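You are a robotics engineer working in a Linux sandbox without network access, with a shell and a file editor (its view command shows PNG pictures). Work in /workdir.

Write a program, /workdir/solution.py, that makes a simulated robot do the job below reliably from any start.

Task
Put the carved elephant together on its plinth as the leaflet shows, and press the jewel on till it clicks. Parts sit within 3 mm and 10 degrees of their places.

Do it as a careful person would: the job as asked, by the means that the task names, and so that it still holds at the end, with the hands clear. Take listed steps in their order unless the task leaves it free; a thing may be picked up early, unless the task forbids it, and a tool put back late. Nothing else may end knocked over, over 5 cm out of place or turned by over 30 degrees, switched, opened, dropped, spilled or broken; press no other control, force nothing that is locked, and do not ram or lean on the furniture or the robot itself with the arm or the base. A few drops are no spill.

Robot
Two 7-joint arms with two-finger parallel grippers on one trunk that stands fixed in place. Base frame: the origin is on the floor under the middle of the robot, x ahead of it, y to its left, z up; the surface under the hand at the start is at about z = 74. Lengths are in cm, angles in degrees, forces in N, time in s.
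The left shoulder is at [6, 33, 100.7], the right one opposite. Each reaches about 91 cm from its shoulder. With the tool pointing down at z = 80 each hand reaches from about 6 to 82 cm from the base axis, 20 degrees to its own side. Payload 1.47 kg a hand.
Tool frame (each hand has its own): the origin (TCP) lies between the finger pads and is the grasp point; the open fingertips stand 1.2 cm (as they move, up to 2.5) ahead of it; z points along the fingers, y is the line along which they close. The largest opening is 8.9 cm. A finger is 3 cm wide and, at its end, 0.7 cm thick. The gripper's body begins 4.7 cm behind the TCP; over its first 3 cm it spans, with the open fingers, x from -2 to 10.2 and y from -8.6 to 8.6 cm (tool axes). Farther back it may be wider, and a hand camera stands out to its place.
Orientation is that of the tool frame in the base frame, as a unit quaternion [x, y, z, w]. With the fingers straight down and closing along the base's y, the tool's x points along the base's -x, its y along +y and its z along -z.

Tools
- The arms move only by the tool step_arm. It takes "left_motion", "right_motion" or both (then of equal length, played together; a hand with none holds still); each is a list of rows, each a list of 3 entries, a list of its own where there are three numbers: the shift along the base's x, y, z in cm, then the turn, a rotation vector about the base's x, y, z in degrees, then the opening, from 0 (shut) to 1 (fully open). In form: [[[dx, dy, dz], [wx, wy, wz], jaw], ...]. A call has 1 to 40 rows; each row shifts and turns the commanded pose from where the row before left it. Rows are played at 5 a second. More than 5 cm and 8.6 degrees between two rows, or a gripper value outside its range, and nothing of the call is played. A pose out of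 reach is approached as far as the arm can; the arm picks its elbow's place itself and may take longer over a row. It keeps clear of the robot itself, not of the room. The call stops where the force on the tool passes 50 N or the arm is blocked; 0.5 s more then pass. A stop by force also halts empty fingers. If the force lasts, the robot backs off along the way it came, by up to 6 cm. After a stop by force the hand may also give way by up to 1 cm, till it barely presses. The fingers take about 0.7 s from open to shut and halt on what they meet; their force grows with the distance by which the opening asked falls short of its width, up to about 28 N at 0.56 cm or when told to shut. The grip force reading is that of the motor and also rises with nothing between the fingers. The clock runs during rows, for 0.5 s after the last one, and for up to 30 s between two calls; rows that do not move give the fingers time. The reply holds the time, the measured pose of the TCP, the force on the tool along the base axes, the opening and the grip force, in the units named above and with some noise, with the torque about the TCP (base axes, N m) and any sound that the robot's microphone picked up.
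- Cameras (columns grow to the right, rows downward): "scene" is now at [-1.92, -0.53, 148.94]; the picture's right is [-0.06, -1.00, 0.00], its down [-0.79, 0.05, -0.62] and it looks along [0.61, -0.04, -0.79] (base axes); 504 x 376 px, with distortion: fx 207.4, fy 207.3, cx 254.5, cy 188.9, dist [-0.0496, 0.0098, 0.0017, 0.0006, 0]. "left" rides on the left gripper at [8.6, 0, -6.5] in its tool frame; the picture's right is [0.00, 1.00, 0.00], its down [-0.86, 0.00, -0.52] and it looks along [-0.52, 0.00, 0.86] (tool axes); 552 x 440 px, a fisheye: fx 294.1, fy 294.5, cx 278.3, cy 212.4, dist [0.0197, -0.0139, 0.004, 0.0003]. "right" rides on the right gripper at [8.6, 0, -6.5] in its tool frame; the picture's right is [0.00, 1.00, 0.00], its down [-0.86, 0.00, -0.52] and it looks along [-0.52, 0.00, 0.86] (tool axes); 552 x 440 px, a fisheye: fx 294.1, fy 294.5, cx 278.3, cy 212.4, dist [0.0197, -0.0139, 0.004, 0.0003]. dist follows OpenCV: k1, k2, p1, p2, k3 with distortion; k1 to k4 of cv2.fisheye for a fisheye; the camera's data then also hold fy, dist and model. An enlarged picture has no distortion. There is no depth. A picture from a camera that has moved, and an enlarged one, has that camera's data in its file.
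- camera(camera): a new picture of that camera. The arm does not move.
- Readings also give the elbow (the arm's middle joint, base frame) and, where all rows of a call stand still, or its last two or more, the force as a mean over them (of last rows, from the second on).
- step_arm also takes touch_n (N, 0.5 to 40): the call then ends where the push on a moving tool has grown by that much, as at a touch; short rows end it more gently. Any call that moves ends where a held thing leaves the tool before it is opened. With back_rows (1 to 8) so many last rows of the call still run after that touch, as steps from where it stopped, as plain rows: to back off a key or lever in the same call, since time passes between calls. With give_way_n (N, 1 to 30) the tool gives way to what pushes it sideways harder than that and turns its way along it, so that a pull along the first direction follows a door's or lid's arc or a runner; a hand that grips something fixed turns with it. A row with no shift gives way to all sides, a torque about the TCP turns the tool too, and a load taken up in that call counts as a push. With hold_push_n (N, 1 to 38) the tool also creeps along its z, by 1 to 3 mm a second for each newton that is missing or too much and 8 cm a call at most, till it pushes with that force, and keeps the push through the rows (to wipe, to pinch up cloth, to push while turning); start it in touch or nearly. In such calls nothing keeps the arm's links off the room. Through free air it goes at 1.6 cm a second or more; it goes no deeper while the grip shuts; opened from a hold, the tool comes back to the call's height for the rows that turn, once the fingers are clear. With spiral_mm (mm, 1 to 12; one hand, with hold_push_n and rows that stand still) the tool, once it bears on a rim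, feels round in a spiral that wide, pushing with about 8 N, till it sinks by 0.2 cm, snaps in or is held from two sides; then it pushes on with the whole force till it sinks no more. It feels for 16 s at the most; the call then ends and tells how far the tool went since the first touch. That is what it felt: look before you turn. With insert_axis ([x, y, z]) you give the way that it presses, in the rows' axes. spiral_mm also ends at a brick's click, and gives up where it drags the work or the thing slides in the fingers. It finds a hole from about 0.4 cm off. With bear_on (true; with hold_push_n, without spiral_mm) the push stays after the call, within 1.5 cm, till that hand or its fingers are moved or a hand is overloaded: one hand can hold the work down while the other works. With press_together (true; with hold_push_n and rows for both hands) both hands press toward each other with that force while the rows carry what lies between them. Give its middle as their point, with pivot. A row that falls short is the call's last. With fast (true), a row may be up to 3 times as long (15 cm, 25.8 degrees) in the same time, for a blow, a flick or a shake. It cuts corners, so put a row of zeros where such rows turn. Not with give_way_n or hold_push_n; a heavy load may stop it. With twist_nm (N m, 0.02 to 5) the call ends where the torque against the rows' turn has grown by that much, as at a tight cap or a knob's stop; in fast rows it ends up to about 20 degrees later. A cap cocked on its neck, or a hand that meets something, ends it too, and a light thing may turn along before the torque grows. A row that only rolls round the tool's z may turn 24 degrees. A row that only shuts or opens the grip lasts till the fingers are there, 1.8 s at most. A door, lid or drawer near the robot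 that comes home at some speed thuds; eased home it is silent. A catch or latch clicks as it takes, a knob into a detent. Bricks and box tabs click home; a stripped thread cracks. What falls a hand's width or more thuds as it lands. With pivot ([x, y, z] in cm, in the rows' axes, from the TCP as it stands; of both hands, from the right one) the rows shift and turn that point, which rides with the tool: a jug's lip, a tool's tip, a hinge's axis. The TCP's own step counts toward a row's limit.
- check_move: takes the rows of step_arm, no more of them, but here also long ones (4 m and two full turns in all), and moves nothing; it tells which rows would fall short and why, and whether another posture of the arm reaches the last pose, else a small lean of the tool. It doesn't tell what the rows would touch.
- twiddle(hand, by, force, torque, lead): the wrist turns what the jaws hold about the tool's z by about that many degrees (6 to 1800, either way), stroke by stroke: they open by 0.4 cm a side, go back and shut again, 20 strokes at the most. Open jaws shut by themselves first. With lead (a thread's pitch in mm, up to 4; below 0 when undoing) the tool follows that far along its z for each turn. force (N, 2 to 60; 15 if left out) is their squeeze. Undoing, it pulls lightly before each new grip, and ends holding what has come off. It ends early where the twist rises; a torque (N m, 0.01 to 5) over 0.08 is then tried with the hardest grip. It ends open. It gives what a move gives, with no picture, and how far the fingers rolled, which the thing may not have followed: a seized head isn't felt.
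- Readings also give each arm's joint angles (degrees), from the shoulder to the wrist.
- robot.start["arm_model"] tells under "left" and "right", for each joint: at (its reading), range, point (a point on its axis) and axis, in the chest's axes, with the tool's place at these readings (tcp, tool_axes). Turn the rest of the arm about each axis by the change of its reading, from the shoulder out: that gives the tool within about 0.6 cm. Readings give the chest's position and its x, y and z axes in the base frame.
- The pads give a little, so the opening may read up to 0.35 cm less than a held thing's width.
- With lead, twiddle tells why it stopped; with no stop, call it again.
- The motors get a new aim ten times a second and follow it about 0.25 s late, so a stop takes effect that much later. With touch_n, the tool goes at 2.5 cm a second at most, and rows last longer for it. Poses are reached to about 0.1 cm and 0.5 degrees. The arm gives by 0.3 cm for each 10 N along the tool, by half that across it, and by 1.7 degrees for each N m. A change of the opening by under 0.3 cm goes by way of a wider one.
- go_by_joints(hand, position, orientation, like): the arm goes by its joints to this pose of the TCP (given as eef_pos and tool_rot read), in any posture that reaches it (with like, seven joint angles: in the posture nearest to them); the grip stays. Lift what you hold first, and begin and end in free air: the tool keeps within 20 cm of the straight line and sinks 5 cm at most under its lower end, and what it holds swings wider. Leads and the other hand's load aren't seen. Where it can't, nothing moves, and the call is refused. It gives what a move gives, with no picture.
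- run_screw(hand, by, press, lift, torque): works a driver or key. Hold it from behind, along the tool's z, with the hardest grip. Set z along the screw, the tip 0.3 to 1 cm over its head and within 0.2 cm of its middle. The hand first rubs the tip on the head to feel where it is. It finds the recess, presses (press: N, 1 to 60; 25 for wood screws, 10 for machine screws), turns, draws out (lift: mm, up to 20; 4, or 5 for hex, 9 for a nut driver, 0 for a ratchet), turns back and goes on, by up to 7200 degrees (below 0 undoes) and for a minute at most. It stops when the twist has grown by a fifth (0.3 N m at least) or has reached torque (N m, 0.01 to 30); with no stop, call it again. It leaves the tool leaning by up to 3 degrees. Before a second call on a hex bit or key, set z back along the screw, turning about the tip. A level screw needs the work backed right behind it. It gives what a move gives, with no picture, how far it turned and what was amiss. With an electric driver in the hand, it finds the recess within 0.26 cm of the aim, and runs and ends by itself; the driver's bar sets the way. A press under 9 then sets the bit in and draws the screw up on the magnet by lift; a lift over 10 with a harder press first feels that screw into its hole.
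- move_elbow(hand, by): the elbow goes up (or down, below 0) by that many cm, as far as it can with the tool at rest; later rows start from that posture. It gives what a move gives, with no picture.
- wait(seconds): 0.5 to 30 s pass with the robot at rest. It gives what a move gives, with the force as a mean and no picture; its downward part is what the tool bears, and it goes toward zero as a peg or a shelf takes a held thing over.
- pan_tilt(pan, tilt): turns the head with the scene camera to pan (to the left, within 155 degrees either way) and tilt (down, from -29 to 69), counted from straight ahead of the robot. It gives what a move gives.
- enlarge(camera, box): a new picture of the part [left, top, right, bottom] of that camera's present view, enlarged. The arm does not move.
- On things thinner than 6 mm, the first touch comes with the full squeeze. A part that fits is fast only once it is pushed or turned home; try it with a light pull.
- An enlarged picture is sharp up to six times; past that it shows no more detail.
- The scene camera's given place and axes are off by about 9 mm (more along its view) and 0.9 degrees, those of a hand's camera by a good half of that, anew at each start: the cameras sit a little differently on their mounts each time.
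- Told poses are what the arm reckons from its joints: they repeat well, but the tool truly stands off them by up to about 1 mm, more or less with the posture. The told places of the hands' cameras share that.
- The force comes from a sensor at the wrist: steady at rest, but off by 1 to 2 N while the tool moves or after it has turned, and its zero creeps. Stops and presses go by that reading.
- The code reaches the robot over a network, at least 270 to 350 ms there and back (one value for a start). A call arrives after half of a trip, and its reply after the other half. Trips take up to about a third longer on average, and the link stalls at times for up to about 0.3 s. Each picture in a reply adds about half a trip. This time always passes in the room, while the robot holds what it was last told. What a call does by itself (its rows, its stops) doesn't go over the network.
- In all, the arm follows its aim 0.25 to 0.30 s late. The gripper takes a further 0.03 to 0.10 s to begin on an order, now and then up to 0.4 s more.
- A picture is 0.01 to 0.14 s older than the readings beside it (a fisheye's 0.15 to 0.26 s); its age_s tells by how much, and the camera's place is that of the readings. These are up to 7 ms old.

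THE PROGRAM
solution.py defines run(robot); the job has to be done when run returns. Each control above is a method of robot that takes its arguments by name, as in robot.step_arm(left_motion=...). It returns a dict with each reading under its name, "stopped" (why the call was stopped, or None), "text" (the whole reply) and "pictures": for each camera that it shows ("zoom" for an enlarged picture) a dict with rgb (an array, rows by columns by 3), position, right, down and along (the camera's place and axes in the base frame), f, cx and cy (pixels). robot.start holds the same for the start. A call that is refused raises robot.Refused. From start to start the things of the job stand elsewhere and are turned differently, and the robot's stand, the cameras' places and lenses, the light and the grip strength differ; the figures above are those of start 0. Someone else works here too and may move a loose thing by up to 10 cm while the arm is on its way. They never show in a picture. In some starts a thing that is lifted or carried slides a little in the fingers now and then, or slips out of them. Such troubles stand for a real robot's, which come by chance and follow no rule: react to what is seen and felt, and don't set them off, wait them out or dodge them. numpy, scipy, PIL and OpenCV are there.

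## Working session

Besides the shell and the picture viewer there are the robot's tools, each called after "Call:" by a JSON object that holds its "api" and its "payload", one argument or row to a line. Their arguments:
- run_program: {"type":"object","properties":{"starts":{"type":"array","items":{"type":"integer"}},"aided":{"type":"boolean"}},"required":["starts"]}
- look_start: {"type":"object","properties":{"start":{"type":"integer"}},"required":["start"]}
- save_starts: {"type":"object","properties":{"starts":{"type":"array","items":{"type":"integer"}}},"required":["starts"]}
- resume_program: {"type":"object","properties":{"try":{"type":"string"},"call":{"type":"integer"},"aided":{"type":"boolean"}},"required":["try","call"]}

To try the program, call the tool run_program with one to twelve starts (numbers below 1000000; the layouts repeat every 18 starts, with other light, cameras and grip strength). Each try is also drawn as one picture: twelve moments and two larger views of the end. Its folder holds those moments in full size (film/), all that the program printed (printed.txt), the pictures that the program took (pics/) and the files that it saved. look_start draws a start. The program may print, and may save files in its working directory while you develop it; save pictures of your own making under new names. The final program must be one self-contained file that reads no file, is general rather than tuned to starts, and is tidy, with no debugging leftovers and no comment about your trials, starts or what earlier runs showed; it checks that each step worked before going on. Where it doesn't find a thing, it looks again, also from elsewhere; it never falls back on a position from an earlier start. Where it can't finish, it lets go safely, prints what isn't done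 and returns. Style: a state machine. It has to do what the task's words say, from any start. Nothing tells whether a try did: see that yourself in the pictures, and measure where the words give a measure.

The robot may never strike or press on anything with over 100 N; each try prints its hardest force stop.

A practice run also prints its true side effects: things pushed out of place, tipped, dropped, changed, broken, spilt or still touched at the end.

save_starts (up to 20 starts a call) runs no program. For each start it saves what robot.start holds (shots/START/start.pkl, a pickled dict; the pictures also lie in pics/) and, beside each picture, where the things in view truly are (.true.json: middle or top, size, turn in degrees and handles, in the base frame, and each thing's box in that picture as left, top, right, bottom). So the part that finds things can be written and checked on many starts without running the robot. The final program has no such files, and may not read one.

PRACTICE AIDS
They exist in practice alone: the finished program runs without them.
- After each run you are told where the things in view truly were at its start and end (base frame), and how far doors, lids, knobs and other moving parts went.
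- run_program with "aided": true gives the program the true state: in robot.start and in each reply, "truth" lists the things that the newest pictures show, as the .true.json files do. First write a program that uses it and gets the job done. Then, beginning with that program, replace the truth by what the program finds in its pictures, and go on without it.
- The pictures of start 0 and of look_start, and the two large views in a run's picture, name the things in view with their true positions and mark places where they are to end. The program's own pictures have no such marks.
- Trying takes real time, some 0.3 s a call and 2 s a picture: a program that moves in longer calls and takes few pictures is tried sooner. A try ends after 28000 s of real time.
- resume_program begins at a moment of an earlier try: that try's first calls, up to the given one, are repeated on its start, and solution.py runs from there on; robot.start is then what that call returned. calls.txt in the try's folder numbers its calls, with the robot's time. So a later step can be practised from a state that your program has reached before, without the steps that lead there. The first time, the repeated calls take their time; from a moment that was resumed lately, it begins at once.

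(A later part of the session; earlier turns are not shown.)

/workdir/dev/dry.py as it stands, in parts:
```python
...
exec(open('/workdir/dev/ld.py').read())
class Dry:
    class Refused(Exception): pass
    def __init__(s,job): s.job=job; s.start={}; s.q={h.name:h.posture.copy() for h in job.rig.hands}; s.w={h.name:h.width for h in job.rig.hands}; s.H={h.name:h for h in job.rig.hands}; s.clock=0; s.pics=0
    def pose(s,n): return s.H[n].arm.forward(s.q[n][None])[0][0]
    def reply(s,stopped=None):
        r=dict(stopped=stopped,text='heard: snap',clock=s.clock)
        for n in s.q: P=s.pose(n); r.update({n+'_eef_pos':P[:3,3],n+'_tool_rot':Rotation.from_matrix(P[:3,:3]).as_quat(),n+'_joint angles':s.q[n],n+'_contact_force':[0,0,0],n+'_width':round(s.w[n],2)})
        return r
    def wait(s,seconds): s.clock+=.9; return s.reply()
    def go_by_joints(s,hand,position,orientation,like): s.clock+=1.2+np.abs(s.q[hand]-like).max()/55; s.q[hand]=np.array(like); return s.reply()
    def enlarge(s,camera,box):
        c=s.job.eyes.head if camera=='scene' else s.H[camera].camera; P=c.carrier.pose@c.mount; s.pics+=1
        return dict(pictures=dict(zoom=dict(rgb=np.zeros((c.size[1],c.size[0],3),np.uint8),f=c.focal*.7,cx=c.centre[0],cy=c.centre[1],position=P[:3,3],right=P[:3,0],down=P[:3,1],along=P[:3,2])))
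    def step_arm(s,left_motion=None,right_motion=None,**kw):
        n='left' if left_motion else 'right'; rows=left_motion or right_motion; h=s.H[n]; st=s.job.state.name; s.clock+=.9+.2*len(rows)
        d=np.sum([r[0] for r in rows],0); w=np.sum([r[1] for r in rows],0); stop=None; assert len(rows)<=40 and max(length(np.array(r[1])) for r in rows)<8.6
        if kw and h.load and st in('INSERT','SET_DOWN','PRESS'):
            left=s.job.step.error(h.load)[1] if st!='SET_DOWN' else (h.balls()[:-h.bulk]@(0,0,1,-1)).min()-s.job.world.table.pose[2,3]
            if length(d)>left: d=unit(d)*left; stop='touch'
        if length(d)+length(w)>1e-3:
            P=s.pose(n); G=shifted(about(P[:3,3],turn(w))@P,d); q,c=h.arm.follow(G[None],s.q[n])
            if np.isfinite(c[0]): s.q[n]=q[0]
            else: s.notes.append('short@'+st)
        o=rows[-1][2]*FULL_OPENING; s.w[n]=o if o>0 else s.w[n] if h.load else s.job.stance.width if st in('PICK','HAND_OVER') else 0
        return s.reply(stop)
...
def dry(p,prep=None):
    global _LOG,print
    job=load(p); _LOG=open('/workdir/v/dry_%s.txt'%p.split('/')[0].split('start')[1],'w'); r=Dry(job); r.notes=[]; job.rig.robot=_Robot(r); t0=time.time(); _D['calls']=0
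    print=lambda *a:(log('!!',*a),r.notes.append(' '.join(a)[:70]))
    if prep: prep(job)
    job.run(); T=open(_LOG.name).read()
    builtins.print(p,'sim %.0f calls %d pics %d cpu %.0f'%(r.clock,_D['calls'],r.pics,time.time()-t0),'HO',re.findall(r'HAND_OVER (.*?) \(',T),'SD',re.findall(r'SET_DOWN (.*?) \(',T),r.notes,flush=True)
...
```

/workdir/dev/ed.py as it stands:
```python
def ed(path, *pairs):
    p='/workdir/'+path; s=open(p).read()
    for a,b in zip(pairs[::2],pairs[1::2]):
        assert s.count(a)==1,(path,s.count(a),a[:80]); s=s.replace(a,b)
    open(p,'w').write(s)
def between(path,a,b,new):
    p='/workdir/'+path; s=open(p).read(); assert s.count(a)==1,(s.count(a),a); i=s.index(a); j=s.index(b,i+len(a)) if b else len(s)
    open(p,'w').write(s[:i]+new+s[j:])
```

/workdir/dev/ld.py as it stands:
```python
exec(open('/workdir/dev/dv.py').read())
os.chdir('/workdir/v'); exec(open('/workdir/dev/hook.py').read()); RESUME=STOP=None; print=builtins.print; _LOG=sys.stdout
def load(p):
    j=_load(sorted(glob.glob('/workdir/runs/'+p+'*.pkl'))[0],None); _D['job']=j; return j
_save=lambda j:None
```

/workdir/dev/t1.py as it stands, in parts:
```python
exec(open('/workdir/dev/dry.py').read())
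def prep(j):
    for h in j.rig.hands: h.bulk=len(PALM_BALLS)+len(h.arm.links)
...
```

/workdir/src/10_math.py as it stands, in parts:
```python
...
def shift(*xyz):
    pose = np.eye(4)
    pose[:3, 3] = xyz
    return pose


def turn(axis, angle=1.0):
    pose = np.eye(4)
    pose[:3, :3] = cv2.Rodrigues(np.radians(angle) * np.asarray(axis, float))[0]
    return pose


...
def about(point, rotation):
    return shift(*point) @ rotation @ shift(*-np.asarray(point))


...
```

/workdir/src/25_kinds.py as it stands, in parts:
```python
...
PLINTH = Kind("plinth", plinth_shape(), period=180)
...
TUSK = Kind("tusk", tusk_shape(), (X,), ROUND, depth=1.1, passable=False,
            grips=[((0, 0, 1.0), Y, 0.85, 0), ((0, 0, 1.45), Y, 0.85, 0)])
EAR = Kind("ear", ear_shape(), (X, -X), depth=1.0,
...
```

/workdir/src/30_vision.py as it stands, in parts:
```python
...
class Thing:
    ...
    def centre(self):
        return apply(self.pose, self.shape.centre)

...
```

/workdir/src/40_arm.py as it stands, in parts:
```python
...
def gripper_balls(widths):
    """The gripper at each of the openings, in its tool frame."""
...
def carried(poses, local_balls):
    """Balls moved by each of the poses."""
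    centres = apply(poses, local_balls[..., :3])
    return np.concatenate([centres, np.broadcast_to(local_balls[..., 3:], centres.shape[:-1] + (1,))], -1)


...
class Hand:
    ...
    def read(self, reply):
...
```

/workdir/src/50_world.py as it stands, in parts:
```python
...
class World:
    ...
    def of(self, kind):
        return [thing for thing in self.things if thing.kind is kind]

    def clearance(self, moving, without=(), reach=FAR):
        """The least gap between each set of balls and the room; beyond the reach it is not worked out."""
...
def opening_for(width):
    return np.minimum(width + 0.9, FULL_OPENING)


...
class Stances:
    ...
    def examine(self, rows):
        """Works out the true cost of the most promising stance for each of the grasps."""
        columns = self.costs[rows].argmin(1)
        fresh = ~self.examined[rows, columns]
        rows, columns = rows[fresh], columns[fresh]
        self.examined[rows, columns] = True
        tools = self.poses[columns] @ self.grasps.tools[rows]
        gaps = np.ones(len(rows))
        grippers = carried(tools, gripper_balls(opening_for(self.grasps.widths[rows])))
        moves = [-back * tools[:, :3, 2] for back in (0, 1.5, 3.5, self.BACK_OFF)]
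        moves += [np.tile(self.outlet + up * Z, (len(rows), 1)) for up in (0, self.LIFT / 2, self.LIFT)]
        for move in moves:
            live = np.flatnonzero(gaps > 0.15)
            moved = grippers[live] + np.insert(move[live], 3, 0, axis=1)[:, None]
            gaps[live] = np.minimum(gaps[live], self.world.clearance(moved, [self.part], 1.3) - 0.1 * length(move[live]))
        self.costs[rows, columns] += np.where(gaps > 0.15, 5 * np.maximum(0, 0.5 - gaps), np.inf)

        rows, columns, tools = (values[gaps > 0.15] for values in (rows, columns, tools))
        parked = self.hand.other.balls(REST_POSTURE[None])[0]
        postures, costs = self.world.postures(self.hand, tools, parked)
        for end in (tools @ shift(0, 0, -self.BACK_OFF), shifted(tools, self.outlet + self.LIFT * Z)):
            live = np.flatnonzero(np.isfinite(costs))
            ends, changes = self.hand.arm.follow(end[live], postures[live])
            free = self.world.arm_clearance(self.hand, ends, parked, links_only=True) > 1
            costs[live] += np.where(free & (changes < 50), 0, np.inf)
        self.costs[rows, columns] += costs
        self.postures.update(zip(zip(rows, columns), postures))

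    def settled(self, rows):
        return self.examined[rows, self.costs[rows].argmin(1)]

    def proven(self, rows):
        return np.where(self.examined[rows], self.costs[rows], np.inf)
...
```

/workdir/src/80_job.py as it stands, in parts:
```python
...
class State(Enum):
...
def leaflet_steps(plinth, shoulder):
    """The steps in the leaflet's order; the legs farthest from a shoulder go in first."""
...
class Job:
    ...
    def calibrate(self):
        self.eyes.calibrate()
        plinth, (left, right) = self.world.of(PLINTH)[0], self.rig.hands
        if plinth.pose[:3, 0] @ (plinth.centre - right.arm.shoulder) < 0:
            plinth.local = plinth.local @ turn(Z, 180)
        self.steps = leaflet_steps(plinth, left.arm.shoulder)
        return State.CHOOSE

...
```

```bash
cd /workdir; cat src/70_eyes.py
```

```text
# ----------------------------------------------------------------- looking

def leverage(thing, point, slacks):
    """How a thing shifts at a point, and how it turns, for each freedom of the slacks."""
    table = np.zeros((6, len(slacks), 6))
    for column, slack in enumerate(slacks):
        if thing is not None and thing.rides_on(slack.thing):
            frame = slack.thing.pose @ slack.frame
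            table[:3, column, :3] = table[3:, column, 3:] = frame[:3, :3]
            table[:3, column, 3:] = np.radians(np.cross(frame[:3, :3].T, point - frame[:3, 3]).T)
    return table.reshape(6, -1)


class Study:
    """Gathers views till it is clear where a subject is, by itself or against a reference.

    The first of the slacks is the subject's own.
    """
    BEARINGS = [(azimuth, elevation) for elevation in (12, 30, 50, 72) for azimuth in range(-135, 136, 30)]

    def __init__(self, eyes, subject, slacks, point, radius, reference=None):
        self.eyes, self.world = eyes, eyes.world
        self.subject, self.reference, self.slacks, self.point, self.radius = subject, reference, slacks, point, radius
        self.things = [slack.thing for slack in slacks if slack.thing.kind]
        self.views, self.information = [], np.diag(np.concatenate([slack.deviations for slack in slacks]) ** -2.0)

    def promise(self, view):
        """The information on the slacks that a view gives."""
        slacks = self.slacks + [Slack(view.wobble, view.camera.wobble)]
        matrix = np.diag(np.concatenate([np.zeros(6 * len(self.slacks)), slacks[-1].deviations ** -2.0]))
        scale = view.scale(self.point)
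        for thing in self.things:
            if length(thing.centre - self.point) < self.radius + thing.shape.radius:
                outline = view.outline(thing, self.world.scene(), 0.4 * scale)
                table = sensitivity(view, thing, outline, slacks) / (0.07 * scale + 1.2)
                table *= np.where(length(outline.contrasts) > 0.3, 1, 0.4)[:, None]
                matrix += table.T @ table * min(1, 40 / max(len(table), 1), len(table) / 12)
        return matrix[:-6, :-6] - matrix[:-6, -6:] @ np.linalg.solve(matrix[-6:, -6:], matrix[-6:, :-6])

    def doubt(self, more=0):
        """The expected error (cm) in the worst direction; turns count as at the end of a short lever."""
        table = leverage(self.subject, self.point, self.slacks) - leverage(self.reference, self.point, self.slacks)
        axis = self.subject.pose[:3, 2] * (self.subject.kind.period == ROUND)
        table[3:] = 0.03 * (np.eye(3) - np.outer(axis, axis)) @ table[3:]
        return np.sqrt(np.linalg.eigvalsh(table @ np.linalg.solve(self.information + more, table.T))[-1])

    def look(self, camera):
        """Adds a picture by the camera as it stands, if the subject is in its sight."""
        foreseen = self.eyes.imagine(camera, camera.lens.pose[:3, 3], self.point, self.radius)
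        if foreseen.outline(self.subject, self.world.scene(), 6).share > 0.15:
            view = self.eyes.look(camera, self.point, self.radius)
            if view:
                self.views.append(view)
                self.information = self.information + self.promise(view)

    def look_from_elsewhere(self, hand):
        """Takes a free hand to where its camera helps most.  Tells whether there is such a place."""
        gains = []
        for azimuth, elevation in self.BEARINGS:
            direction = apply(turn(Z, azimuth) @ turn(Y, elevation), X)
            foreseen = self.eyes.imagine(hand.camera, self.point - 28 * direction, self.point, self.radius, hand)
            more = self.promise(foreseen)
            gains.append((self.doubt(more) + 0.1 * self.doubt(more - 0.9 * self.information), direction))
        for _, direction in sorted(gains, key=lambda gain: gain[0])[:30]:
            posture = self.eyes.vantage(hand, self.point, direction)
            if posture is not None:
                self.eyes.rig.travel(hand, posture)
                self.look(hand.camera)
                return True
        return False

    def fit(self, reach):
        wobbles = [Slack(view.wobble, view.camera.wobble, np.eye(4)) for view in self.views]
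        match(self.views, self.things, self.slacks + wobbles, self.world.scene(), reach)

    def cast_about(self, offsets):
        """Where the subject fits poorly, fits it again from each offset of its slack and keeps the best."""
        subject, own = self.subject, self.slacks[0]
        score, share = self.support(subject)
        if score > 0.7 or share == 0 or self.doubt() > 0.15:
            return self
        tried = [(score + 0.08, subject.local)]
        for six in offsets:
            subject.local = own.rest @ untwist(six) @ inverse(own.frame)
            slack = Slack(subject, 2 * own.deviations, frame=own.frame)
            match(self.views, [subject], [slack], self.world.scene(), 0.8)
            fit, seen = self.support(subject)
            tried.append((fit * min(1, 1.5 * seen / share), subject.local))
            if tried[-1][0] > 0.8:
                break
        subject.local = max(tried, key=lambda trial: trial[0])[1]
        own.rest = subject.local @ own.frame
        self.fit(0.3)
        return self

    def support(self, thing):
        return support(self.views, thing, self.world.scene())

    def refutes(self, thing):
        score, share = self.support(thing)
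        return score < 0.45 and share > 0.25

    def pursue(self, cameras, helper, tolerance, reach):
        """Looks with the cameras as they stand, then with the helping hand from elsewhere if doubt remains."""
        for camera in cameras:
            self.look(camera)
        for _ in range(2):
            if helper is None or self.doubt() < tolerance or not self.look_from_elsewhere(helper):
                break
        self.fit(reach)
        return self


class Eyes:
    """Takes pictures with the three cameras and keeps the world's things up to date."""
    STOCK = {PLINTH: 1, SADDLE: 1, BODY: 1, HEAD: 1, LEG: 4, JEWEL: 1, CUP: 1,
             EAR_HOLDER: 1, LEG_HOLDER: 1, TUSK_REST: 1, EAR: 2, TUSK: 2, TAIL: 1}

    def __init__(self, rig):
        self.rig, self.world, self.head = rig, rig.world, None

    def screens(self, *hands):
        """Balls round all of the arms but their fingers."""
        return np.vstack([hand.balls()[-hand.bulk:] for hand in hands])

    def imagine(self, camera, eye, point, radius, moved=None):
        """The view of a point that a camera would have from some place, with one hand out of the picture."""
        lens = Thing(local=swing(Z, point - eye), parent=Thing(local=shift(*eye)))
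        focal = min(camera.size[1] / 2 * length(point - eye) / radius, 6 * camera.focal)
        hands = [hand for hand in self.rig.hands if hand is not moved]
        frozen = {moved.tool: shift(0, 0, 0)} if moved else {}
        return View(lens, focal, camera.size / 2, camera.size, None, frozen, self.screens(*hands), camera)

    def look(self, camera, point, radius):
        """An enlarged picture of a ball, or None if the camera faces away from it."""
        window = camera.window(point, radius)
        if window is None:
            return None
        self.rig.settle()
        picture = self.rig.ask("enlarge", camera=camera.name, box=window)["pictures"]["zoom"]
        return self.view(camera, picture, picture["rgb"])

    def view(self, camera, picture, rgb):
        if camera is not self.head:
            camera.carrier.local = told_pose(picture) @ inverse(camera.mount)
        frozen = {thing: thing.local for hand in self.rig.hands for thing in [hand.tool] + hand.fingers}
        return View(camera.lens, picture["f"], (picture["cx"], picture["cy"]), rgb.shape[1::-1], rgb, frozen,
                    self.screens(*self.rig.hands), camera)

    def vantage(self, hand, point, direction, distances=(22, 28, 36)):
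        """A posture, with a free way to it, in which a hand's camera sees a point in that direction; or None."""
        ray = shift(*point) @ swing(Z, direction)
        choices = grid(range(0, 360, 30), distances, (0, -20))
        lenses = np.array([ray @ turn(Z, roll) @ shift(0, 0, -far) @ turn(X, aim) for roll, far, aim in choices])
        others = hand.other.balls()
        postures, costs = self.world.postures(hand, lenses @ inverse(hand.camera.mount), others, haste=0.01)
        order = np.argsort(costs + 0.03 * choices[:, 1])[:np.isfinite(costs).sum()]
        roomy = [row for row in order[:12] if self.world.arm_clearance(hand, postures[row, None], others)[0] > 2.6]
        return next((postures[row] for row in roomy[:2] if self.world.way(hand, postures[row])), None)

    def find_table(self, pan):
        """Turns the head and seeks the table and the leaflet.  The head's camera is tied to the table from then on."""
        self.rig.act("pan_tilt", pan=pan, tilt=50)
        picture = self.rig.ask("camera", camera="scene")["pictures"]["scene"]
        matrix = np.array([[picture["f"], 0, picture["cx"]], [0, picture["fy"], picture["cy"]], [0, 0, 1]])
        self.head = Camera("scene", picture, Thing(local=told_pose(picture)), wobble=(0.15, 0.1))
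        whole = [self.view(self.head, picture, cv2.undistort(picture["rgb"], matrix, np.array(picture["dist"])))]
        ahead = np.array([65, -5, TABLE_HEIGHT])
        leaflets = search(whole, LEAFLET, turns(Z, np.arange(-20, 21, 5)), LEAFLET.places(ahead + 10 * X, (25, 25, 0)),
                          [], enough=0.4)
        tables = search(whole, TABLE, turns(Z, [-3, 0, 3]), TABLE.places(ahead, (20, 20, 0)), [], enough=0.3)
        if not tables or not leaflets:
            raise Setback("the table with the leaflet is not in sight")
        table, leaflet = tables[0], leaflets[0]
        tiles = self.tiles(table)
        for views, reach in ((whole, 3), (tiles, 1)):
            match(views, [table], [Slack(table, (2, 2, 1.5, 1, 1, 2))], leaflets, reach)
        self.head.carrier.put(self.head.carrier.pose, table)
        table.local = shift(*table.pose[:2, 3], TABLE_HEIGHT) @ turn(Z, heading(table.pose))
        leaflet.put(leaflet.pose, table)
        for views, reach in ((whole, 4), (whole + tiles, 1)):
            match(views, leaflets, [resting_slack(leaflet, 3)], tables, reach)
        self.world.table, self.world.things = table, leaflets
        return tiles

    def tiles(self, table):
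        views = [self.look(self.head, spot, 16.5) for spot in apply(table.pose, grid((14, -17), (31, 0, -31), [0]))]
        return [view for view in views if view]

    def missing(self):
        return Counter(self.STOCK) - Counter(thing.kind for thing in self.world.things)

    def haunts(self, kind, thorough):
        """Pairs of poses and places in which a kind of thing is sought, the likelier first."""
        table = self.world.table.pose[:3, 3]
        if thorough or kind not in (EAR, TUSK):
            places = kind.places(table, TABLE_HALF)
            poses = kind.resting_poses(kind.rests if thorough or kind is TAIL else kind.rests[:1])
            yield poses, places
            if thorough and kind.grips:
                beside = self.world.clearance(np.insert(places + 3 * Z, 3, 0, axis=1)[:, None]) < FAR
                yield poses, np.vstack([places[beside] + up * Z for up in (0.7, 1.8)])

    def review(self, views):
        """Strikes out the things that are gone from their places, and tells whether there were any."""
        world, gone = self.world, []
        for thing in world.things:
            if thing.parent is None:
                gone.append(thing)
            elif thing.kind is not LEAFLET and thing.parent.kind in (TABLE, *BERTHS):
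                score, share = support(views, thing, world.scene())
                if score < 0.6 and share > 0.4:
                    match(views, [thing], [resting_slack(thing, 0.3, 3)], world.scene(), 0.5)
                    if support(views, thing, world.scene())[0] < 0.5:
                        gone.append(thing)
        for thing in gone:
            if thing.kind is PLINTH:
                self.follow_plinth(views, thing)
            else:
                world.things = [other for other in world.things if not other.rides_on(thing)]
        return bool(gone)

    def follow_plinth(self, views, plinth):
        """Seeks the plinth, with all that is on it, round the place where it was."""
        group = [thing for thing in self.world.things if thing.rides_on(plinth)]
        riders = [(thing.kind, inverse(plinth.pose) @ thing.pose) for thing in group if thing is not plinth]
        found = search(views, PLINTH, turns(Z, heading(plinth.pose) + np.arange(-84, 85, 12)),
                       PLINTH.places(plinth.pose[:3, 3], (14, 14, 0)), self.world.known(*group), riders=riders)
        if not found:
            raise Setback("the plinth is not in sight")
        plinth.put(found[0].pose, self.world.table)

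    def scout(self, hands, kind, last_seen):
        """Looks down on the table with the hands' cameras till a thing turns up, first where the head cannot see."""
        spots = apply(self.world.table.pose, grid(np.arange(-30, 20, 2), np.arange(-44, 45, 2), [0.5]))
        eye, wanted = self.head.lens.pose[:3, 3], self.missing()[kind]
        odds = 0.03 + (length((spots - last_seen)[:, :2]) < 8)
        for thing in self.world.known(*self.world.of(LEAFLET))[1:]:
            back = inverse(thing.pose)
            odds += np.isfinite(thing.shape.cast(apply(back, eye), unit(spots - eye) @ back[:3, :3].T)).any(1)
        neighbours = cdist(spots, spots) < 13
        while odds.sum() > 0.5 and self.missing()[kind] == wanted:
            patch = neighbours[(neighbours @ odds).argmax()]
            spot = np.average(spots[patch], 0, odds[patch])
            odds[patch] = 0
            hand = min(hands, key=lambda h: length(h.arm.shoulder - spot))
            self.rig.park(hand.other)
            toward = swing(X, (spot - hand.arm.shoulder) * (1, 1, 0))
            for elevation in (88, 72, 55):
                posture = self.vantage(hand, spot, apply(toward @ turn(Y, elevation), X), (34, 40))
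                if posture is not None:
                    self.rig.travel(hand, posture)
                    self.take_stock([self.look(hand.camera, spot, 16)], thorough=True)
                    break

    def take_stock(self, views, thorough):
        """Adds the missing things that the views show: first the plain ones, then those among or behind them."""
        for enough in (0.72, 0.6):
            for kind in self.missing():
                for poses, places in self.haunts(kind, thorough):
                    if self.missing()[kind]:
                        for thing in search(views, kind, poses, places, self.world.known(), self.missing()[kind], enough):
                            thing.put(thing.pose, self.world.table)
                            self.world.things.append(thing)
            self.fill_berths(views)

    def fill_berths(self, views):
        for holder in [thing for thing in self.world.things if thing.kind in BERTHS]:
            kind, berths, _ = BERTHS[holder.kind]
            for thing in [Thing(kind, berth, holder) for berth in berths]:
                if self.missing()[kind] and all(length(thing.centre - t.centre) > 2 for t in self.world.of(kind)):
                    match(views, [thing], [resting_slack(thing)], self.world.scene(), 0.4)
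                    if support(views, thing, self.world.scene())[0] > 0.5:
                        self.world.things.append(thing)

    def calibrate(self):
        """Finds how the cameras truly sit, by looking at the things round the plinth from several sides."""
        world, table, plinth = self.world, self.world.table, self.world.of(PLINTH)[0]
        marks = [thing for thing in world.things if angle_between(thing.pose[:3, 2], Z) < 1 and thing.parent is table]
        slacks = [Slack(table, (2, 2, 0.3, 0.02, 0.02, 1.5)), Slack(self.head.lens, (1, 0.7))]
        slacks += [resting_slack(thing, 0.4, 3) for thing in marks]
        views = self.tiles(table)
        for hand in self.rig.hands:
            slacks.append(Slack(hand.camera.lens, (0.5, 0.5, 0.9, 0.5, 0.5, 0.5), hand.camera.mount))
            toward = swing(X, (plinth.centre - hand.arm.shoulder) * (1, 1, 0))
            count = len(views)
            for azimuth, elevation, far in ((0, 65, 38), (-65, 45, 24), (65, 45, 24), (0, 30, 26), (0, 88, 22)):
                direction = apply(toward @ turn(Z, azimuth) @ turn(Y, elevation), X)
                posture = self.vantage(hand, plinth.centre, direction, (far, far + 6))
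                if posture is not None:
                    self.rig.travel(hand, posture)
                    views.append(self.look(hand.camera, plinth.centre, 0.5 * far))
                    reach = 1.2 if len(views) > count + 1 else 3.0
                    match(views[6:], marks, slacks[:1] + slacks[2 + len(marks):], world.scene(), reach)
            if len(views) < count + 3 or support(views[count:], plinth, world.scene())[0] < 0.5:
                raise Setback(f"the {hand.name} camera got no good views of the plinth")
            self.rig.park(hand)
        wobbles = [Slack(view.wobble, view.camera.wobble) for view in views if view.camera is not self.head]
        match(views, marks + [table], slacks + wobbles, world.scene(), 0.7)
        return views
```

```bash
cd /workdir; export OMP_NUM_THREADS=1 OPENBLAS_NUM_THREADS=1; grep -n -A4 "^def about" src/10_math.py; python3 - <<'E'
exec(open('dev/ed.py').read())
ed('src/80_job.py','''        plinth, (left, right) = self.world.of(PLINTH)[0], self.rig.hands
        if plinth.pose[:3, 0] @ (plinth.centre - right.arm.shoulder) < 0:
            plinth.local = plinth.local @ turn(Z, 180)
        self.steps = leaflet_steps(plinth, left.arm.shoulder)
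''','''        plinth = self.world.of(PLINTH)[0]
        if plinth.pose[:2, 0] @ plinth.centre[:2] > 0:  # facing the robot, the elephant has its tusks within reach
            plinth.local = plinth.local @ turn(Z, 180)
        self.steps = leaflet_steps(plinth, self.rig.hands[0].arm.shoulder)
''')
ed('src/25_kinds.py','''((0, 0, 1.45), Y, 0.85, 0)])''','''((0, 0, 1.45), Y, 0.85, 0), ((0, 0, 1.44), Z, 5.28, 1.5)])''')
ed('src/50_world.py','''        gaps = np.ones(len(rows))
        grippers = carried(tools, gripper_balls(opening_for(self.grasps.widths[rows])))
''','''        widths = self.grasps.widths[rows]
        gaps = self.world.clearance(carried(tools, gripper_balls(widths)), [self.part], 1)
        grippers = carried(tools, gripper_balls(opening_for(widths)))
''','''    def settled(self, rows):
        return self.examined[rows, self.costs[rows].argmin(1)]

''','')
ed('dev/dry.py','''    if prep: prep(job)
''','''    if not job.steps[1].part:
        pl=job.steps[0].part
        if pl.pose[:2,0]@pl.centre[:2]>0: pl.local=pl.local@turn(Z,180)
        job.steps=leaflet_steps(pl,job.rig.hands[0].arm.shoulder); job.state=State.CHOOSE
    if prep: prep(job)
''','class Dry:','def about(p,m): return shift(*p)@m@shift(*-p)\nclass Dry:')
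E
for s in 0 1 2 3 4 5; do ls runs/019_start$s/*_CHOOSE.pkl | head -1 | sed 's/runs.//; s/.pkl//'; done > v/pk.txt; cat v/pk.txt | xargs -P2 -n1 python3 dev/dry.py
```

```text
107:def about(point, rotation):
108-    return shift(*point) @ rotation @ shift(*-np.asarray(point))
109-
110-
111-def heading(pose):Traceback (most recent call last):
  File "/workdir/dev/dry.py", line 48, in <module>
    for p in sys.argv[1:]: dry(p)
                           ~~~^^^
  File "/workdir/dev/dry.py", line 45, in dry
    job.run(); T=open(_LOG.name).read()
    ~~~~~~~^^
  File "/workdir/src/80_job.py", line 112, in run
    self.state = getattr(self, self.state.name.lower())()
                 ~~~~~~~~~~~~~~~~~~~~~~~~~~~~~~~~~~~~~~^^
  File "<string>", line 89, in g
  File "/workdir/src/80_job.py", line 266, in locate
    self.study.pursue(self.cameras(), self.hands_by_nearness(part.centre)[0], 0.16, 0.8)
    ~~~~~~~~~~~~~~~~~^^^^^^^^^^^^^^^^^^^^^^^^^^^^^^^^^^^^^^^^^^^^^^^^^^^^^^^^^^^^^^^^^^^
  File "/workdir/src/70_eyes.py", line 106, in pursue
    self.look(camera)
    ~~~~~~~~~^^^^^^^^
  File "/workdir/src/70_eyes.py", line 51, in look
    view = self.eyes.look(camera, self.point, self.radius)
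  File "/workdir/dev/dry.py", line 34, in _look2
    if _look(s,camera,point,radius): v=s.imagine(camera,camera.lens.pose[:3,3],point,radius); v.camera=camera; return v
       ~~~~~^^^^^^^^^^^^^^^^^^^^^^^
  File "/workdir/src/70_eyes.py", line 140, in look
    picture = self.rig.ask("enlarge", camera=camera.name, box=window)["pictures"]["zoom"]
              ~~~~~~~~~~~~^^^^^^^^^^^^^^^^^^^^^^^^^^^^^^^^^^^^^^^^^^^
  File "/workdir/src/60_rig.py", line 21, in ask
    self.clicked |= bool(re.search("heard.*(snap|click)", reply["text"]))
                                                          ~~~~~^^^^^^^^
KeyError: 'text'
Traceback (most recent call last):
  File "/workdir/dev/dry.py", line 48, in <module>
    for p in sys.argv[1:]: dry(p)
                           ~~~^^^
  File "/workdir/dev/dry.py", line 45, in dry
    job.run(); T=open(_LOG.name).read()
    ~~~~~~~^^
  File "/workdir/src/80_job.py", line 112, in run
    self.state = getattr(self, self.state.name.lower())()
                 ~~~~~~~~~~~~~~~~~~~~~~~~~~~~~~~~~~~~~~^^
  File "<string>", line 89, in g
  File "/workdir/src/80_job.py", line 266, in locate
    self.study.pursue(self.cameras(), self.hands_by_nearness(part.centre)[0], 0.16, 0.8)
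    ~~~~~~~~~~~~~~~~~^^^^^^^^^^^^^^^^^^^^^^^^^^^^^^^^^^^^^^^^^^^^^^^^^^^^^^^^^^^^^^^^^^^
  File "/workdir/src/70_eyes.py", line 106, in pursue
    self.look(camera)
    ~~~~~~~~~^^^^^^^^
  File "/workdir/src/70_eyes.py", line 51, in look
    view = self.eyes.look(camera, self.point, self.radius)
  File "/workdir/dev/dry.py", line 34, in _look2
    if _look(s,camera,point,radius): v=s.imagine(camera,camera.lens.pose[:3,3],point,radius); v.camera=camera; return v
       ~~~~~^^^^^^^^^^^^^^^^^^^^^^^
  File "/workdir/src/70_eyes.py", line 140, in look
    picture = self.rig.ask("enlarge", camera=camera.name, box=window)["pictures"]["zoom"]
              ~~~~~~~~~~~~^^^^^^^^^^^^^^^^^^^^^^^^^^^^^^^^^^^^^^^^^^^
  File "/workdir/src/60_rig.py", line 21, in ask
    self.clicked |= bool(re.search("heard.*(snap|click)", reply["text"]))
                                                          ~~~~~^^^^^^^^
KeyError: 'text'
Traceback (most recent call last):
  File "/workdir/dev/dry.py", line 48, in <module>
    for p in sys.argv[1:]: dry(p)
                           ~~~^^^
  File "/workdir/dev/dry.py", line 45, in dry
    job.run(); T=open(_LOG.name).read()
    ~~~~~~~^^
  File "/workdir/src/80_job.py", line 112, in run
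    self.state = getattr(self, self.state.name.lower())()
                 ~~~~~~~~~~~~~~~~~~~~~~~~~~~~~~~~~~~~~~^^
  File "<string>", line 89, in g
  File "/workdir/src/80_job.py", line 266, in locate
    self.study.pursue(self.cameras(), self.hands_by_nearness(part.centre)[0], 0.16, 0.8)
    ~~~~~~~~~~~~~~~~~^^^^^^^^^^^^^^^^^^^^^^^^^^^^^^^^^^^^^^^^^^^^^^^^^^^^^^^^^^^^^^^^^^^
  File "/workdir/src/70_eyes.py", line 106, in pursue
    self.look(camera)
    ~~~~~~~~~^^^^^^^^
  File "/workdir/src/70_eyes.py", line 51, in look
    view = self.eyes.look(camera, self.point, self.radius)
  File "/workdir/dev/dry.py", line 34, in _look2
    if _look(s,camera,point,radius): v=s.imagine(camera,camera.lens.pose[:3,3],point,radius); v.camera=camera; return v
       ~~~~~^^^^^^^^^^^^^^^^^^^^^^^
  File "/workdir/src/70_eyes.py", line 140, in look
    picture = self.rig.ask("enlarge", camera=camera.name, box=window)["pictures"]["zoom"]
              ~~~~~~~~~~~~^^^^^^^^^^^^^^^^^^^^^^^^^^^^^^^^^^^^^^^^^^^
  File "/workdir/src/60_rig.py", line 21, in ask
    self.clicked |= bool(re.search("heard.*(snap|click)", reply["text"]))
                                                          ~~~~~^^^^^^^^
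KeyError: 'text'
Traceback (most recent call last):
  File "/workdir/dev/dry.py", line 48, in <module>
    for p in sys.argv[1:]: dry(p)
                           ~~~^^^
  File "/workdir/dev/dry.py", line 45, in dry
    job.run(); T=open(_LOG.name).read()
    ~~~~~~~^^
  File "/workdir/src/80_job.py", line 112, in run
    self.state = getattr(self, self.state.name.lower())()
                 ~~~~~~~~~~~~~~~~~~~~~~~~~~~~~~~~~~~~~~^^
  File "<string>", line 89, in g
  File "/workdir/src/80_job.py", line 266, in locate
    self.study.pursue(self.cameras(), self.hands_by_nearness(part.centre)[0], 0.16, 0.8)
    ~~~~~~~~~~~~~~~~~^^^^^^^^^^^^^^^^^^^^^^^^^^^^^^^^^^^^^^^^^^^^^^^^^^^^^^^^^^^^^^^^^^^
  File "/workdir/src/70_eyes.py", line 106, in pursue
    self.look(camera)
    ~~~~~~~~~^^^^^^^^
  File "/workdir/src/70_eyes.py", line 51, in look
    view = self.eyes.look(camera, self.point, self.radius)
  File "/workdir/dev/dry.py", line 34, in _look2
    if _look(s,camera,point,radius): v=s.imagine(camera,camera.lens.pose[:3,3],point,radius); v.camera=camera; return v
       ~~~~~^^^^^^^^^^^^^^^^^^^^^^^
  File "/workdir/src/70_eyes.py", line 140, in look
    picture = self.rig.ask("enlarge", camera=camera.name, box=window)["pictures"]["zoom"]
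              ~~~~~~~~~~~~^^^^^^^^^^^^^^^^^^^^^^^^^^^^^^^^^^^^^^^^^^^
  File "/workdir/src/60_rig.py", line 21, in ask
    self.clicked |= bool(re.search("heard.*(snap|click)", reply["text"]))
                                                          ~~~~~^^^^^^^^
KeyError: 'text'
Traceback (most recent call last):
  File "/workdir/dev/dry.py", line 48, in <module>
    for p in sys.argv[1:]: dry(p)
                           ~~~^^^
  File "/workdir/dev/dry.py", line 45, in dry
    job.run(); T=open(_LOG.name).read()
    ~~~~~~~^^
  File "/workdir/src/80_job.py", line 112, in run
    self.state = getattr(self, self.state.name.lower())()
                 ~~~~~~~~~~~~~~~~~~~~~~~~~~~~~~~~~~~~~~^^
  File "<string>", line 89, in g
  File "/workdir/src/80_job.py", line 266, in locate
    self.study.pursue(self.cameras(), self.hands_by_nearness(part.centre)[0], 0.16, 0.8)
    ~~~~~~~~~~~~~~~~~^^^^^^^^^^^^^^^^^^^^^^^^^^^^^^^^^^^^^^^^^^^^^^^^^^^^^^^^^^^^^^^^^^^
  File "/workdir/src/70_eyes.py", line 106, in pursue
    self.look(camera)
    ~~~~~~~~~^^^^^^^^
  File "/workdir/src/70_eyes.py", line 51, in look
    view = self.eyes.look(camera, self.point, self.radius)
  File "/workdir/dev/dry.py", line 34, in _look2
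    if _look(s,camera,point,radius): v=s.imagine(camera,camera.lens.pose[:3,3],point,radius); v.camera=camera; return v
       ~~~~~^^^^^^^^^^^^^^^^^^^^^^^
  File "/workdir/src/70_eyes.py", line 140, in look
    picture = self.rig.ask("enlarge", camera=camera.name, box=window)["pictures"]["zoom"]
              ~~~~~~~~~~~~^^^^^^^^^^^^^^^^^^^^^^^^^^^^^^^^^^^^^^^^^^^
  File "/workdir/src/60_rig.py", line 21, in ask
    self.clicked |= bool(re.search("heard.*(snap|click)", reply["text"]))
                                                          ~~~~~^^^^^^^^
KeyError: 'text'
Traceback (most recent call last):
  File "/workdir/dev/dry.py", line 48, in <module>
    for p in sys.argv[1:]: dry(p)
                           ~~~^^^
  File "/workdir/dev/dry.py", line 45, in dry
    job.run(); T=open(_LOG.name).read()
    ~~~~~~~^^
  File "/workdir/src/80_job.py", line 112, in run
    self.state = getattr(self, self.state.name.lower())()
                 ~~~~~~~~~~~~~~~~~~~~~~~~~~~~~~~~~~~~~~^^
  File "<string>", line 89, in g
  File "/workdir/src/80_job.py", line 266, in locate
    self.study.pursue(self.cameras(), self.hands_by_nearness(part.centre)[0], 0.16, 0.8)
    ~~~~~~~~~~~~~~~~~^^^^^^^^^^^^^^^^^^^^^^^^^^^^^^^^^^^^^^^^^^^^^^^^^^^^^^^^^^^^^^^^^^^
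  File "/workdir/src/70_eyes.py", line 106, in pursue
    self.look(camera)
    ~~~~~~~~~^^^^^^^^
  File "/workdir/src/70_eyes.py", line 51, in look
    view = self.eyes.look(camera, self.point, self.radius)
  File "/workdir/dev/dry.py", line 34, in _look2
    if _look(s,camera,point,radius): v=s.imagine(camera,camera.lens.pose[:3,3],point,radius); v.camera=camera; return v
       ~~~~~^^^^^^^^^^^^^^^^^^^^^^^
  File "/workdir/src/70_eyes.py", line 140, in look
    picture = self.rig.ask("enlarge", camera=camera.name, box=window)["pictures"]["zoom"]
              ~~~~~~~~~~~~^^^^^^^^^^^^^^^^^^^^^^^^^^^^^^^^^^^^^^^^^^^
  File "/workdir/src/60_rig.py", line 21, in ask
    self.clicked |= bool(re.search("heard.*(snap|click)", reply["text"]))
                                                          ~~~~~^^^^^^^^
KeyError: 'text'
```

```bash
cd /workdir; export OMP_NUM_THREADS=1 OPENBLAS_NUM_THREADS=1; python3 - <<'E'
exec(open('dev/ed.py').read())
ed('dev/dry.py','return dict(pictures=','return dict(text="",pictures=')
between('src/10_math.py','def about(point','def heading','')
E
cat v/pk.txt | xargs -P2 -I{} sh -c 'python3 dev/dry.py {} 2>&1 | tail -3 | cut -c1-900'
```

```text
019_start1/s0048_CHOOSE sim 341 calls 297 pics 139 cpu 32 HO [] SD [] ['head: the left arm has no free way', 'head: the left arm has no free way', 'head: the left arm has no free way', 'head: the left arm has no free way', 'head: the left arm has no free way', 'head: the left arm has no free way', 'Not done: head, left tusk, right tusk, left ear, right ear, tail, cup,']
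019_start0/s0048_CHOOSE sim 382 calls 403 pics 212 cpu 44 HO [] SD ['left tusk', 'left tusk', 'left tusk', 'left tusk', 'left tusk', 'left tusk'] ['left tusk: there is no place to set the part down', 'left tusk: there is no place to set the part down', 'left tusk: there is no place to set the part down', 'left tusk: there is no place to set the part down', 'left tusk: there is no place to set the part down', 'left tusk: there is no place to set the part down', 'Not done: left tusk, right tusk, left ear, right ear, tail, cup, jewel']
019_start3/s0048_CHOOSE sim 428 calls 421 pics 210 cpu 44 HO [] SD ['saddle', 'left tusk', 'left tusk', 'left tusk', 'left tusk', 'left tusk', 'left tusk'] ['left tusk: there is no place to set the part down', 'left tusk: there is no place to set the part down', 'left tusk: there is no place to set the part down', 'left tusk: there is no place to set the part down', 'left tusk: there is no place to set the part down', 'left tusk: there is no place to set the part down', 'Not done: left tusk, right tusk, left ear, right ear, tail, cup, jewel']
019_start4/s0048_CHOOSE sim 493 calls 465 pics 223 cpu 39 HO [] SD ['left tusk', 'right tusk', 'right tusk', 'right tusk', 'right tusk', 'right tusk', 'right tusk'] ['right tusk: there is no place to set the part down', 'right tusk: there is no place to set the part down', 'right tusk: there is no place to set the part down', 'right tusk: there is no place to set the part down', 'right tusk: there is no place to set the part down', 'right tusk: there is no place to set the part down', 'Not done: right tusk, left ear, right ear, tail, cup, jewel']
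019_start2/s0048_CHOOSE sim 827 calls 743 pics 345 cpu 96 HO ['tail'] SD ['left tusk', 'right tusk'] ['The elephant is together and the jewel has clicked.']
019_start5/s0049_CHOOSE sim 382 calls 390 pics 204 cpu 29 HO [] SD ['left tusk', 'left tusk', 'left tusk', 'left tusk', 'left tusk', 'left tusk'] ['left tusk: there is no place to set the part down', 'left tusk: there is no place to set the part down', 'left tusk: there is no place to set the part down', 'left tusk: there is no place to set the part down', 'left tusk: there is no place to set the part down', 'left tusk: there is no place to set the part down', 'Not done: left tusk, right tusk, left ear, right ear, tail, cup, jewel']
```

```bash
cd /workdir; grep -E "stance|!!|CARRY|APPROACH" v/dry_1.txt | tail -22 | cut -c1-200; grep -E "stance" v/dry_0.txt | tail -2;  grep -E "stance" v/dry_4.txt | tail -7;  grep -B8 -A14 "SET_DOWN saddle" v/dry_3.txt | grep stance
```

```text
 126  130.0 APPROACH leg 4 (real 8 cpu 9)
 135  141.8   stance left cost 0.3 tilt 15 tip [-0.65  0.18  2.57] dir [ 0.25 -0.07 -0.97] q [ 26.  39.   6.  93.   6.  36. -36.]
 135  141.8 CARRY leg 4 (real 8 cpu 9)
 167  172.5   stance left cost 0.8 tilt 30 tip [-0.45  0.    0.9 ] dir [-0.5   0.   -0.87] q [  -3.   22.   -3.  127.   48.   44. -132.]
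 167  172.5 APPROACH body (real 11 cpu 11)
 177  187.3   stance left cost 0.5 tilt 30 tip [-0.45 -0.    0.9 ] dir [-0.5   0.   -0.87] q [ 41.  40.  -6.  92. -30.  26.  60.]
 177  187.3 CARRY body (real 11 cpu 12)
 208  214.0   stance right cost 1.1 tilt 0 tip [ 0.   0.  -2.6] dir [ 0.  0. -1.] q [ 27.  24.  14. 124. -10.  33. -12.]
 208  214.0 APPROACH saddle (real 13 cpu 13)
 218  227.6   stance right cost 0.4 tilt 0 tip [ 0.   0.  -2.6] dir [-0.  0. -1.] q [19. 44. 10. 73. -7. 64. 30.]
 218  227.6 CARRY saddle (real 13 cpu 13)
 251  260.6   stance right cost 0.4 tilt 0 tip [0.  0.  0.9] dir [ 0.  0. -1.] q [17. 46. -2. 83.  2. 51. 96.]
 251  260.6 APPROACH head (real 15 cpu 15)
 261  276.0   stance right cost 0.5 tilt 0 tip [-0.   0.   0.9] dir [ 0. -0. -1.] q [  28.   28.    1.   97.   -0.   55. -150.]
 261  276.0 CARRY head (real 15 cpu 15)
 284  311.8 !! head: the left arm has no free way
 284  311.8 !! head: the left arm has no free way
 284  311.8 !! head: the left arm has no free way
 284  311.8 !! head: the left arm has no free way
 284  311.8 !! head: the left arm has no free way
 284  311.8 !! head: the left arm has no free way
 297  341.5 !! Not done: head, left tusk, right tusk, left ear, right ear, tail, cup, jewel
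 381  364.0   stance right cost 4.3 tilt 15 tip [-0.64 -0.45  1.44] dir [-0.97  0.26 -0.  ] q [-5. 50. -2. 80. -7. 37. 24.]
 400  376.8   stance right cost 4.3 tilt 15 tip [-0.64 -0.45  1.44] dir [-0.97  0.26 -0.  ] q [-5. 50. -2. 80. -7. 37. 24.]
 390  434.3   stance right cost 5.4 tilt 45 tip [-0.73 -0.27  1.44] dir [-0.87  0.5  -0.  ] q [  0.  65.   0.  62.  60.  20. -78.]
 399  448.9   stance right cost 5.4 tilt 45 tip [-0.73 -0.27  1.44] dir [-0.87  0.5  -0.  ] q [  0.  65.   0.  62.  60.  20. -78.]
 406  448.9   stance right cost 5.4 tilt 45 tip [-0.73 -0.27  1.44] dir [-0.87  0.5  -0.  ] q [  0.  65.   0.  62.  60.  20. -78.]
 418  454.5   stance right cost 5.4 tilt 45 tip [-0.73 -0.27  1.44] dir [-0.87  0.5  -0.  ] q [  0.  65.   0.  62.  60.  20. -78.]
 433  465.9   stance right cost 5.4 tilt 45 tip [-0.73 -0.27  1.44] dir [-0.87  0.5  -0.  ] q [  0.  65.   0.  62.  60.  20. -78.]
 448  477.2   stance right cost 5.4 tilt 45 tip [-0.73 -0.27  1.44] dir [-0.87  0.5  -0.  ] q [  0.  65.   0.  62.  60.  20. -78.]
 463  488.5   stance right cost 5.4 tilt 45 tip [-0.73 -0.27  1.44] dir [-0.87  0.5  -0.  ] q [  0.  65.   0.  62.  60.  20. -78.]
 241  257.5   stance left cost 0.8 tilt 0 tip [ 0.  -0.  -1.3] dir [ 0. -0. -1.] q [  8.  30.   2. 109.  -2.  41.  66.]
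 250  271.9   stance right cost 1.3 tilt 0 tip [ 0.   0.  -2.6] dir [ 0.  0. -1.] q [40. 43.  6. 90. -5. 47. 48.]
```

```bash
cd /workdir; awk '$1>=261 && $1<=286' v/dry_1.txt | cut -c1-170 | head -40
```

```text
 261  276.0   fit head ['r', 's'] moved [0. 0. 0. 0. 0. 0.] doubt 0.042 sup [1. 1.] 
 261  276.0   stance right cost 0.5 tilt 0 tip [-0.   0.   0.9] dir [ 0. -0. -1.] q [  28.   28.    1.   97.   -0.   55. -150.]
 261  276.0 CARRY head (real 15 cpu 15)
 262  279.7     go_b r [ 70.64 -14.09 107.14] F [0, 0, 0] w 4.5 q [ 18  21   1  80  -8  56 -40] dq 0  heard: snap
 263  282.8     go_b r [57.34 -5.16 93.29] F [0, 0, 0] w 4.5 q [  28   24    1   92    0   65 -150] dq 0  heard: snap
 266  283.7   fit head ['l', 'r'] moved [ 0. -0.  0.  0. -0. -0.] doubt 0.112 sup [1. 1.] ref [1. 1.] err [0.01 7.5  0.  ] 
 267  286.8     step r [57.34 -5.16 88.29] F [0, 0, 0] w 4.5 q [  28   26    1   96    0   58 -150] rows 11 {'touch_n': 4}  heard: snap
 267  286.8 ALIGN head (real 15 cpu 15)
 270  289.1     go_b l [56.9 25.6 99.1] F [0, 0, 0] w 6.7 q [-20  -6  29 126  -2  40 -57] dq 0  heard: snap
 271  292.3     go_b l [50.47 10.17 94.5 ] F [0, 0, 0] w 6.7 q [  12   19   11  158  -10  -71 -108] dq 0  heard: snap
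 272  293.8     go_b l [40.54  3.11 90.09] F [0, 0, 0] w 6.7 q [  25   24    9  164  -12  -78 -102] dq 0  heard: snap
 275  296.6     go_b l [ 37.46   4.02 101.33] F [0, 0, 0] w 6.7 q [  9 -15  22 173 -20 -55 -84] dq 0  heard: snap
 276  298.3     go_b l [39.95 -4.96 97.52] F [0, 0, 0] w 6.7 q [ 20  -6  22 155 -20 -28 -85] dq 0  heard: snap
 277  300.7     go_b l [ 35.8  -17.9   81.97] F [0, 0, 0] w 6.7 q [ 22  33  43 112 -57  37 -98] dq 0  heard: snap
 278  303.3     go_b l [ 45.3  -15.29  90.01] F [0, 0, 0] w 6.7 q [  39   59   52   85 -106  115 -126] dq 0  heard: snap
 280  304.2   fit head ['l', 'r', 'l', 'l'] moved [-0.  0.  0.  0. -0.  0.] doubt 0.039 sup [1. 1.] ref [1. 1.] err [0.  2.5 0. ] 
 280  304.2 INSERT head (real 19 cpu 19)
 281  305.9     step r [57.34 -5.16 87.64] F [0, 0, 0] w 4.5 q [  28   27    1   96    0   57 -150] rows 4   heard: snap
 282  311.8     step r [57.34 -5.16 85.79] F [0, 0, 0] w 4.5 q [  28   28    1   97    0   55 -150] rows 25 {'touch_n': 4} touch heard: snap
 282  311.8 VERIFY head (real 19 cpu 19)
 284  311.8   fit head ['l', 'r'] moved [-0.  0. -0.  0.  0. -0.] doubt 0.130 sup [1. 1.] ref [1. 1.] err [ 0. -0.  0.] 
 284  311.8 RELEASE head (real 19 cpu 19)
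 284  311.8 !! head: the left arm has no free way
 284  311.8 RECOVER head (real 21 cpu 21)
 284  311.8 !! head: the left arm has no free way
 284  311.8 RECOVER head (real 22 cpu 23)
 284  311.8 !! head: the left arm has no free way
 284  311.8 RECOVER head (real 24 cpu 24)
 284  311.8 !! head: the left arm has no free way
 284  311.8 RECOVER head (real 25 cpu 26)
 284  311.8 !! head: the left arm has no free way
 284  311.8 RECOVER head (real 28 cpu 28)
 284  311.8 !! head: the left arm has no free way
 284  311.8 GIVE_UP head (real 30 cpu 30)
 285  313.8     go_b l [36.94  4.44 79.75] F [0, 0, 0] w 6.7 q [ 37  41  34 110 -60  98 -81] dq 0  heard: snap
 286  315.7     go_b l [36.38 24.78 93.79] F [0, 0, 0] w 6.7 q [  2  16  49 127 -47 110 -42] dq 0  heard: snap
```

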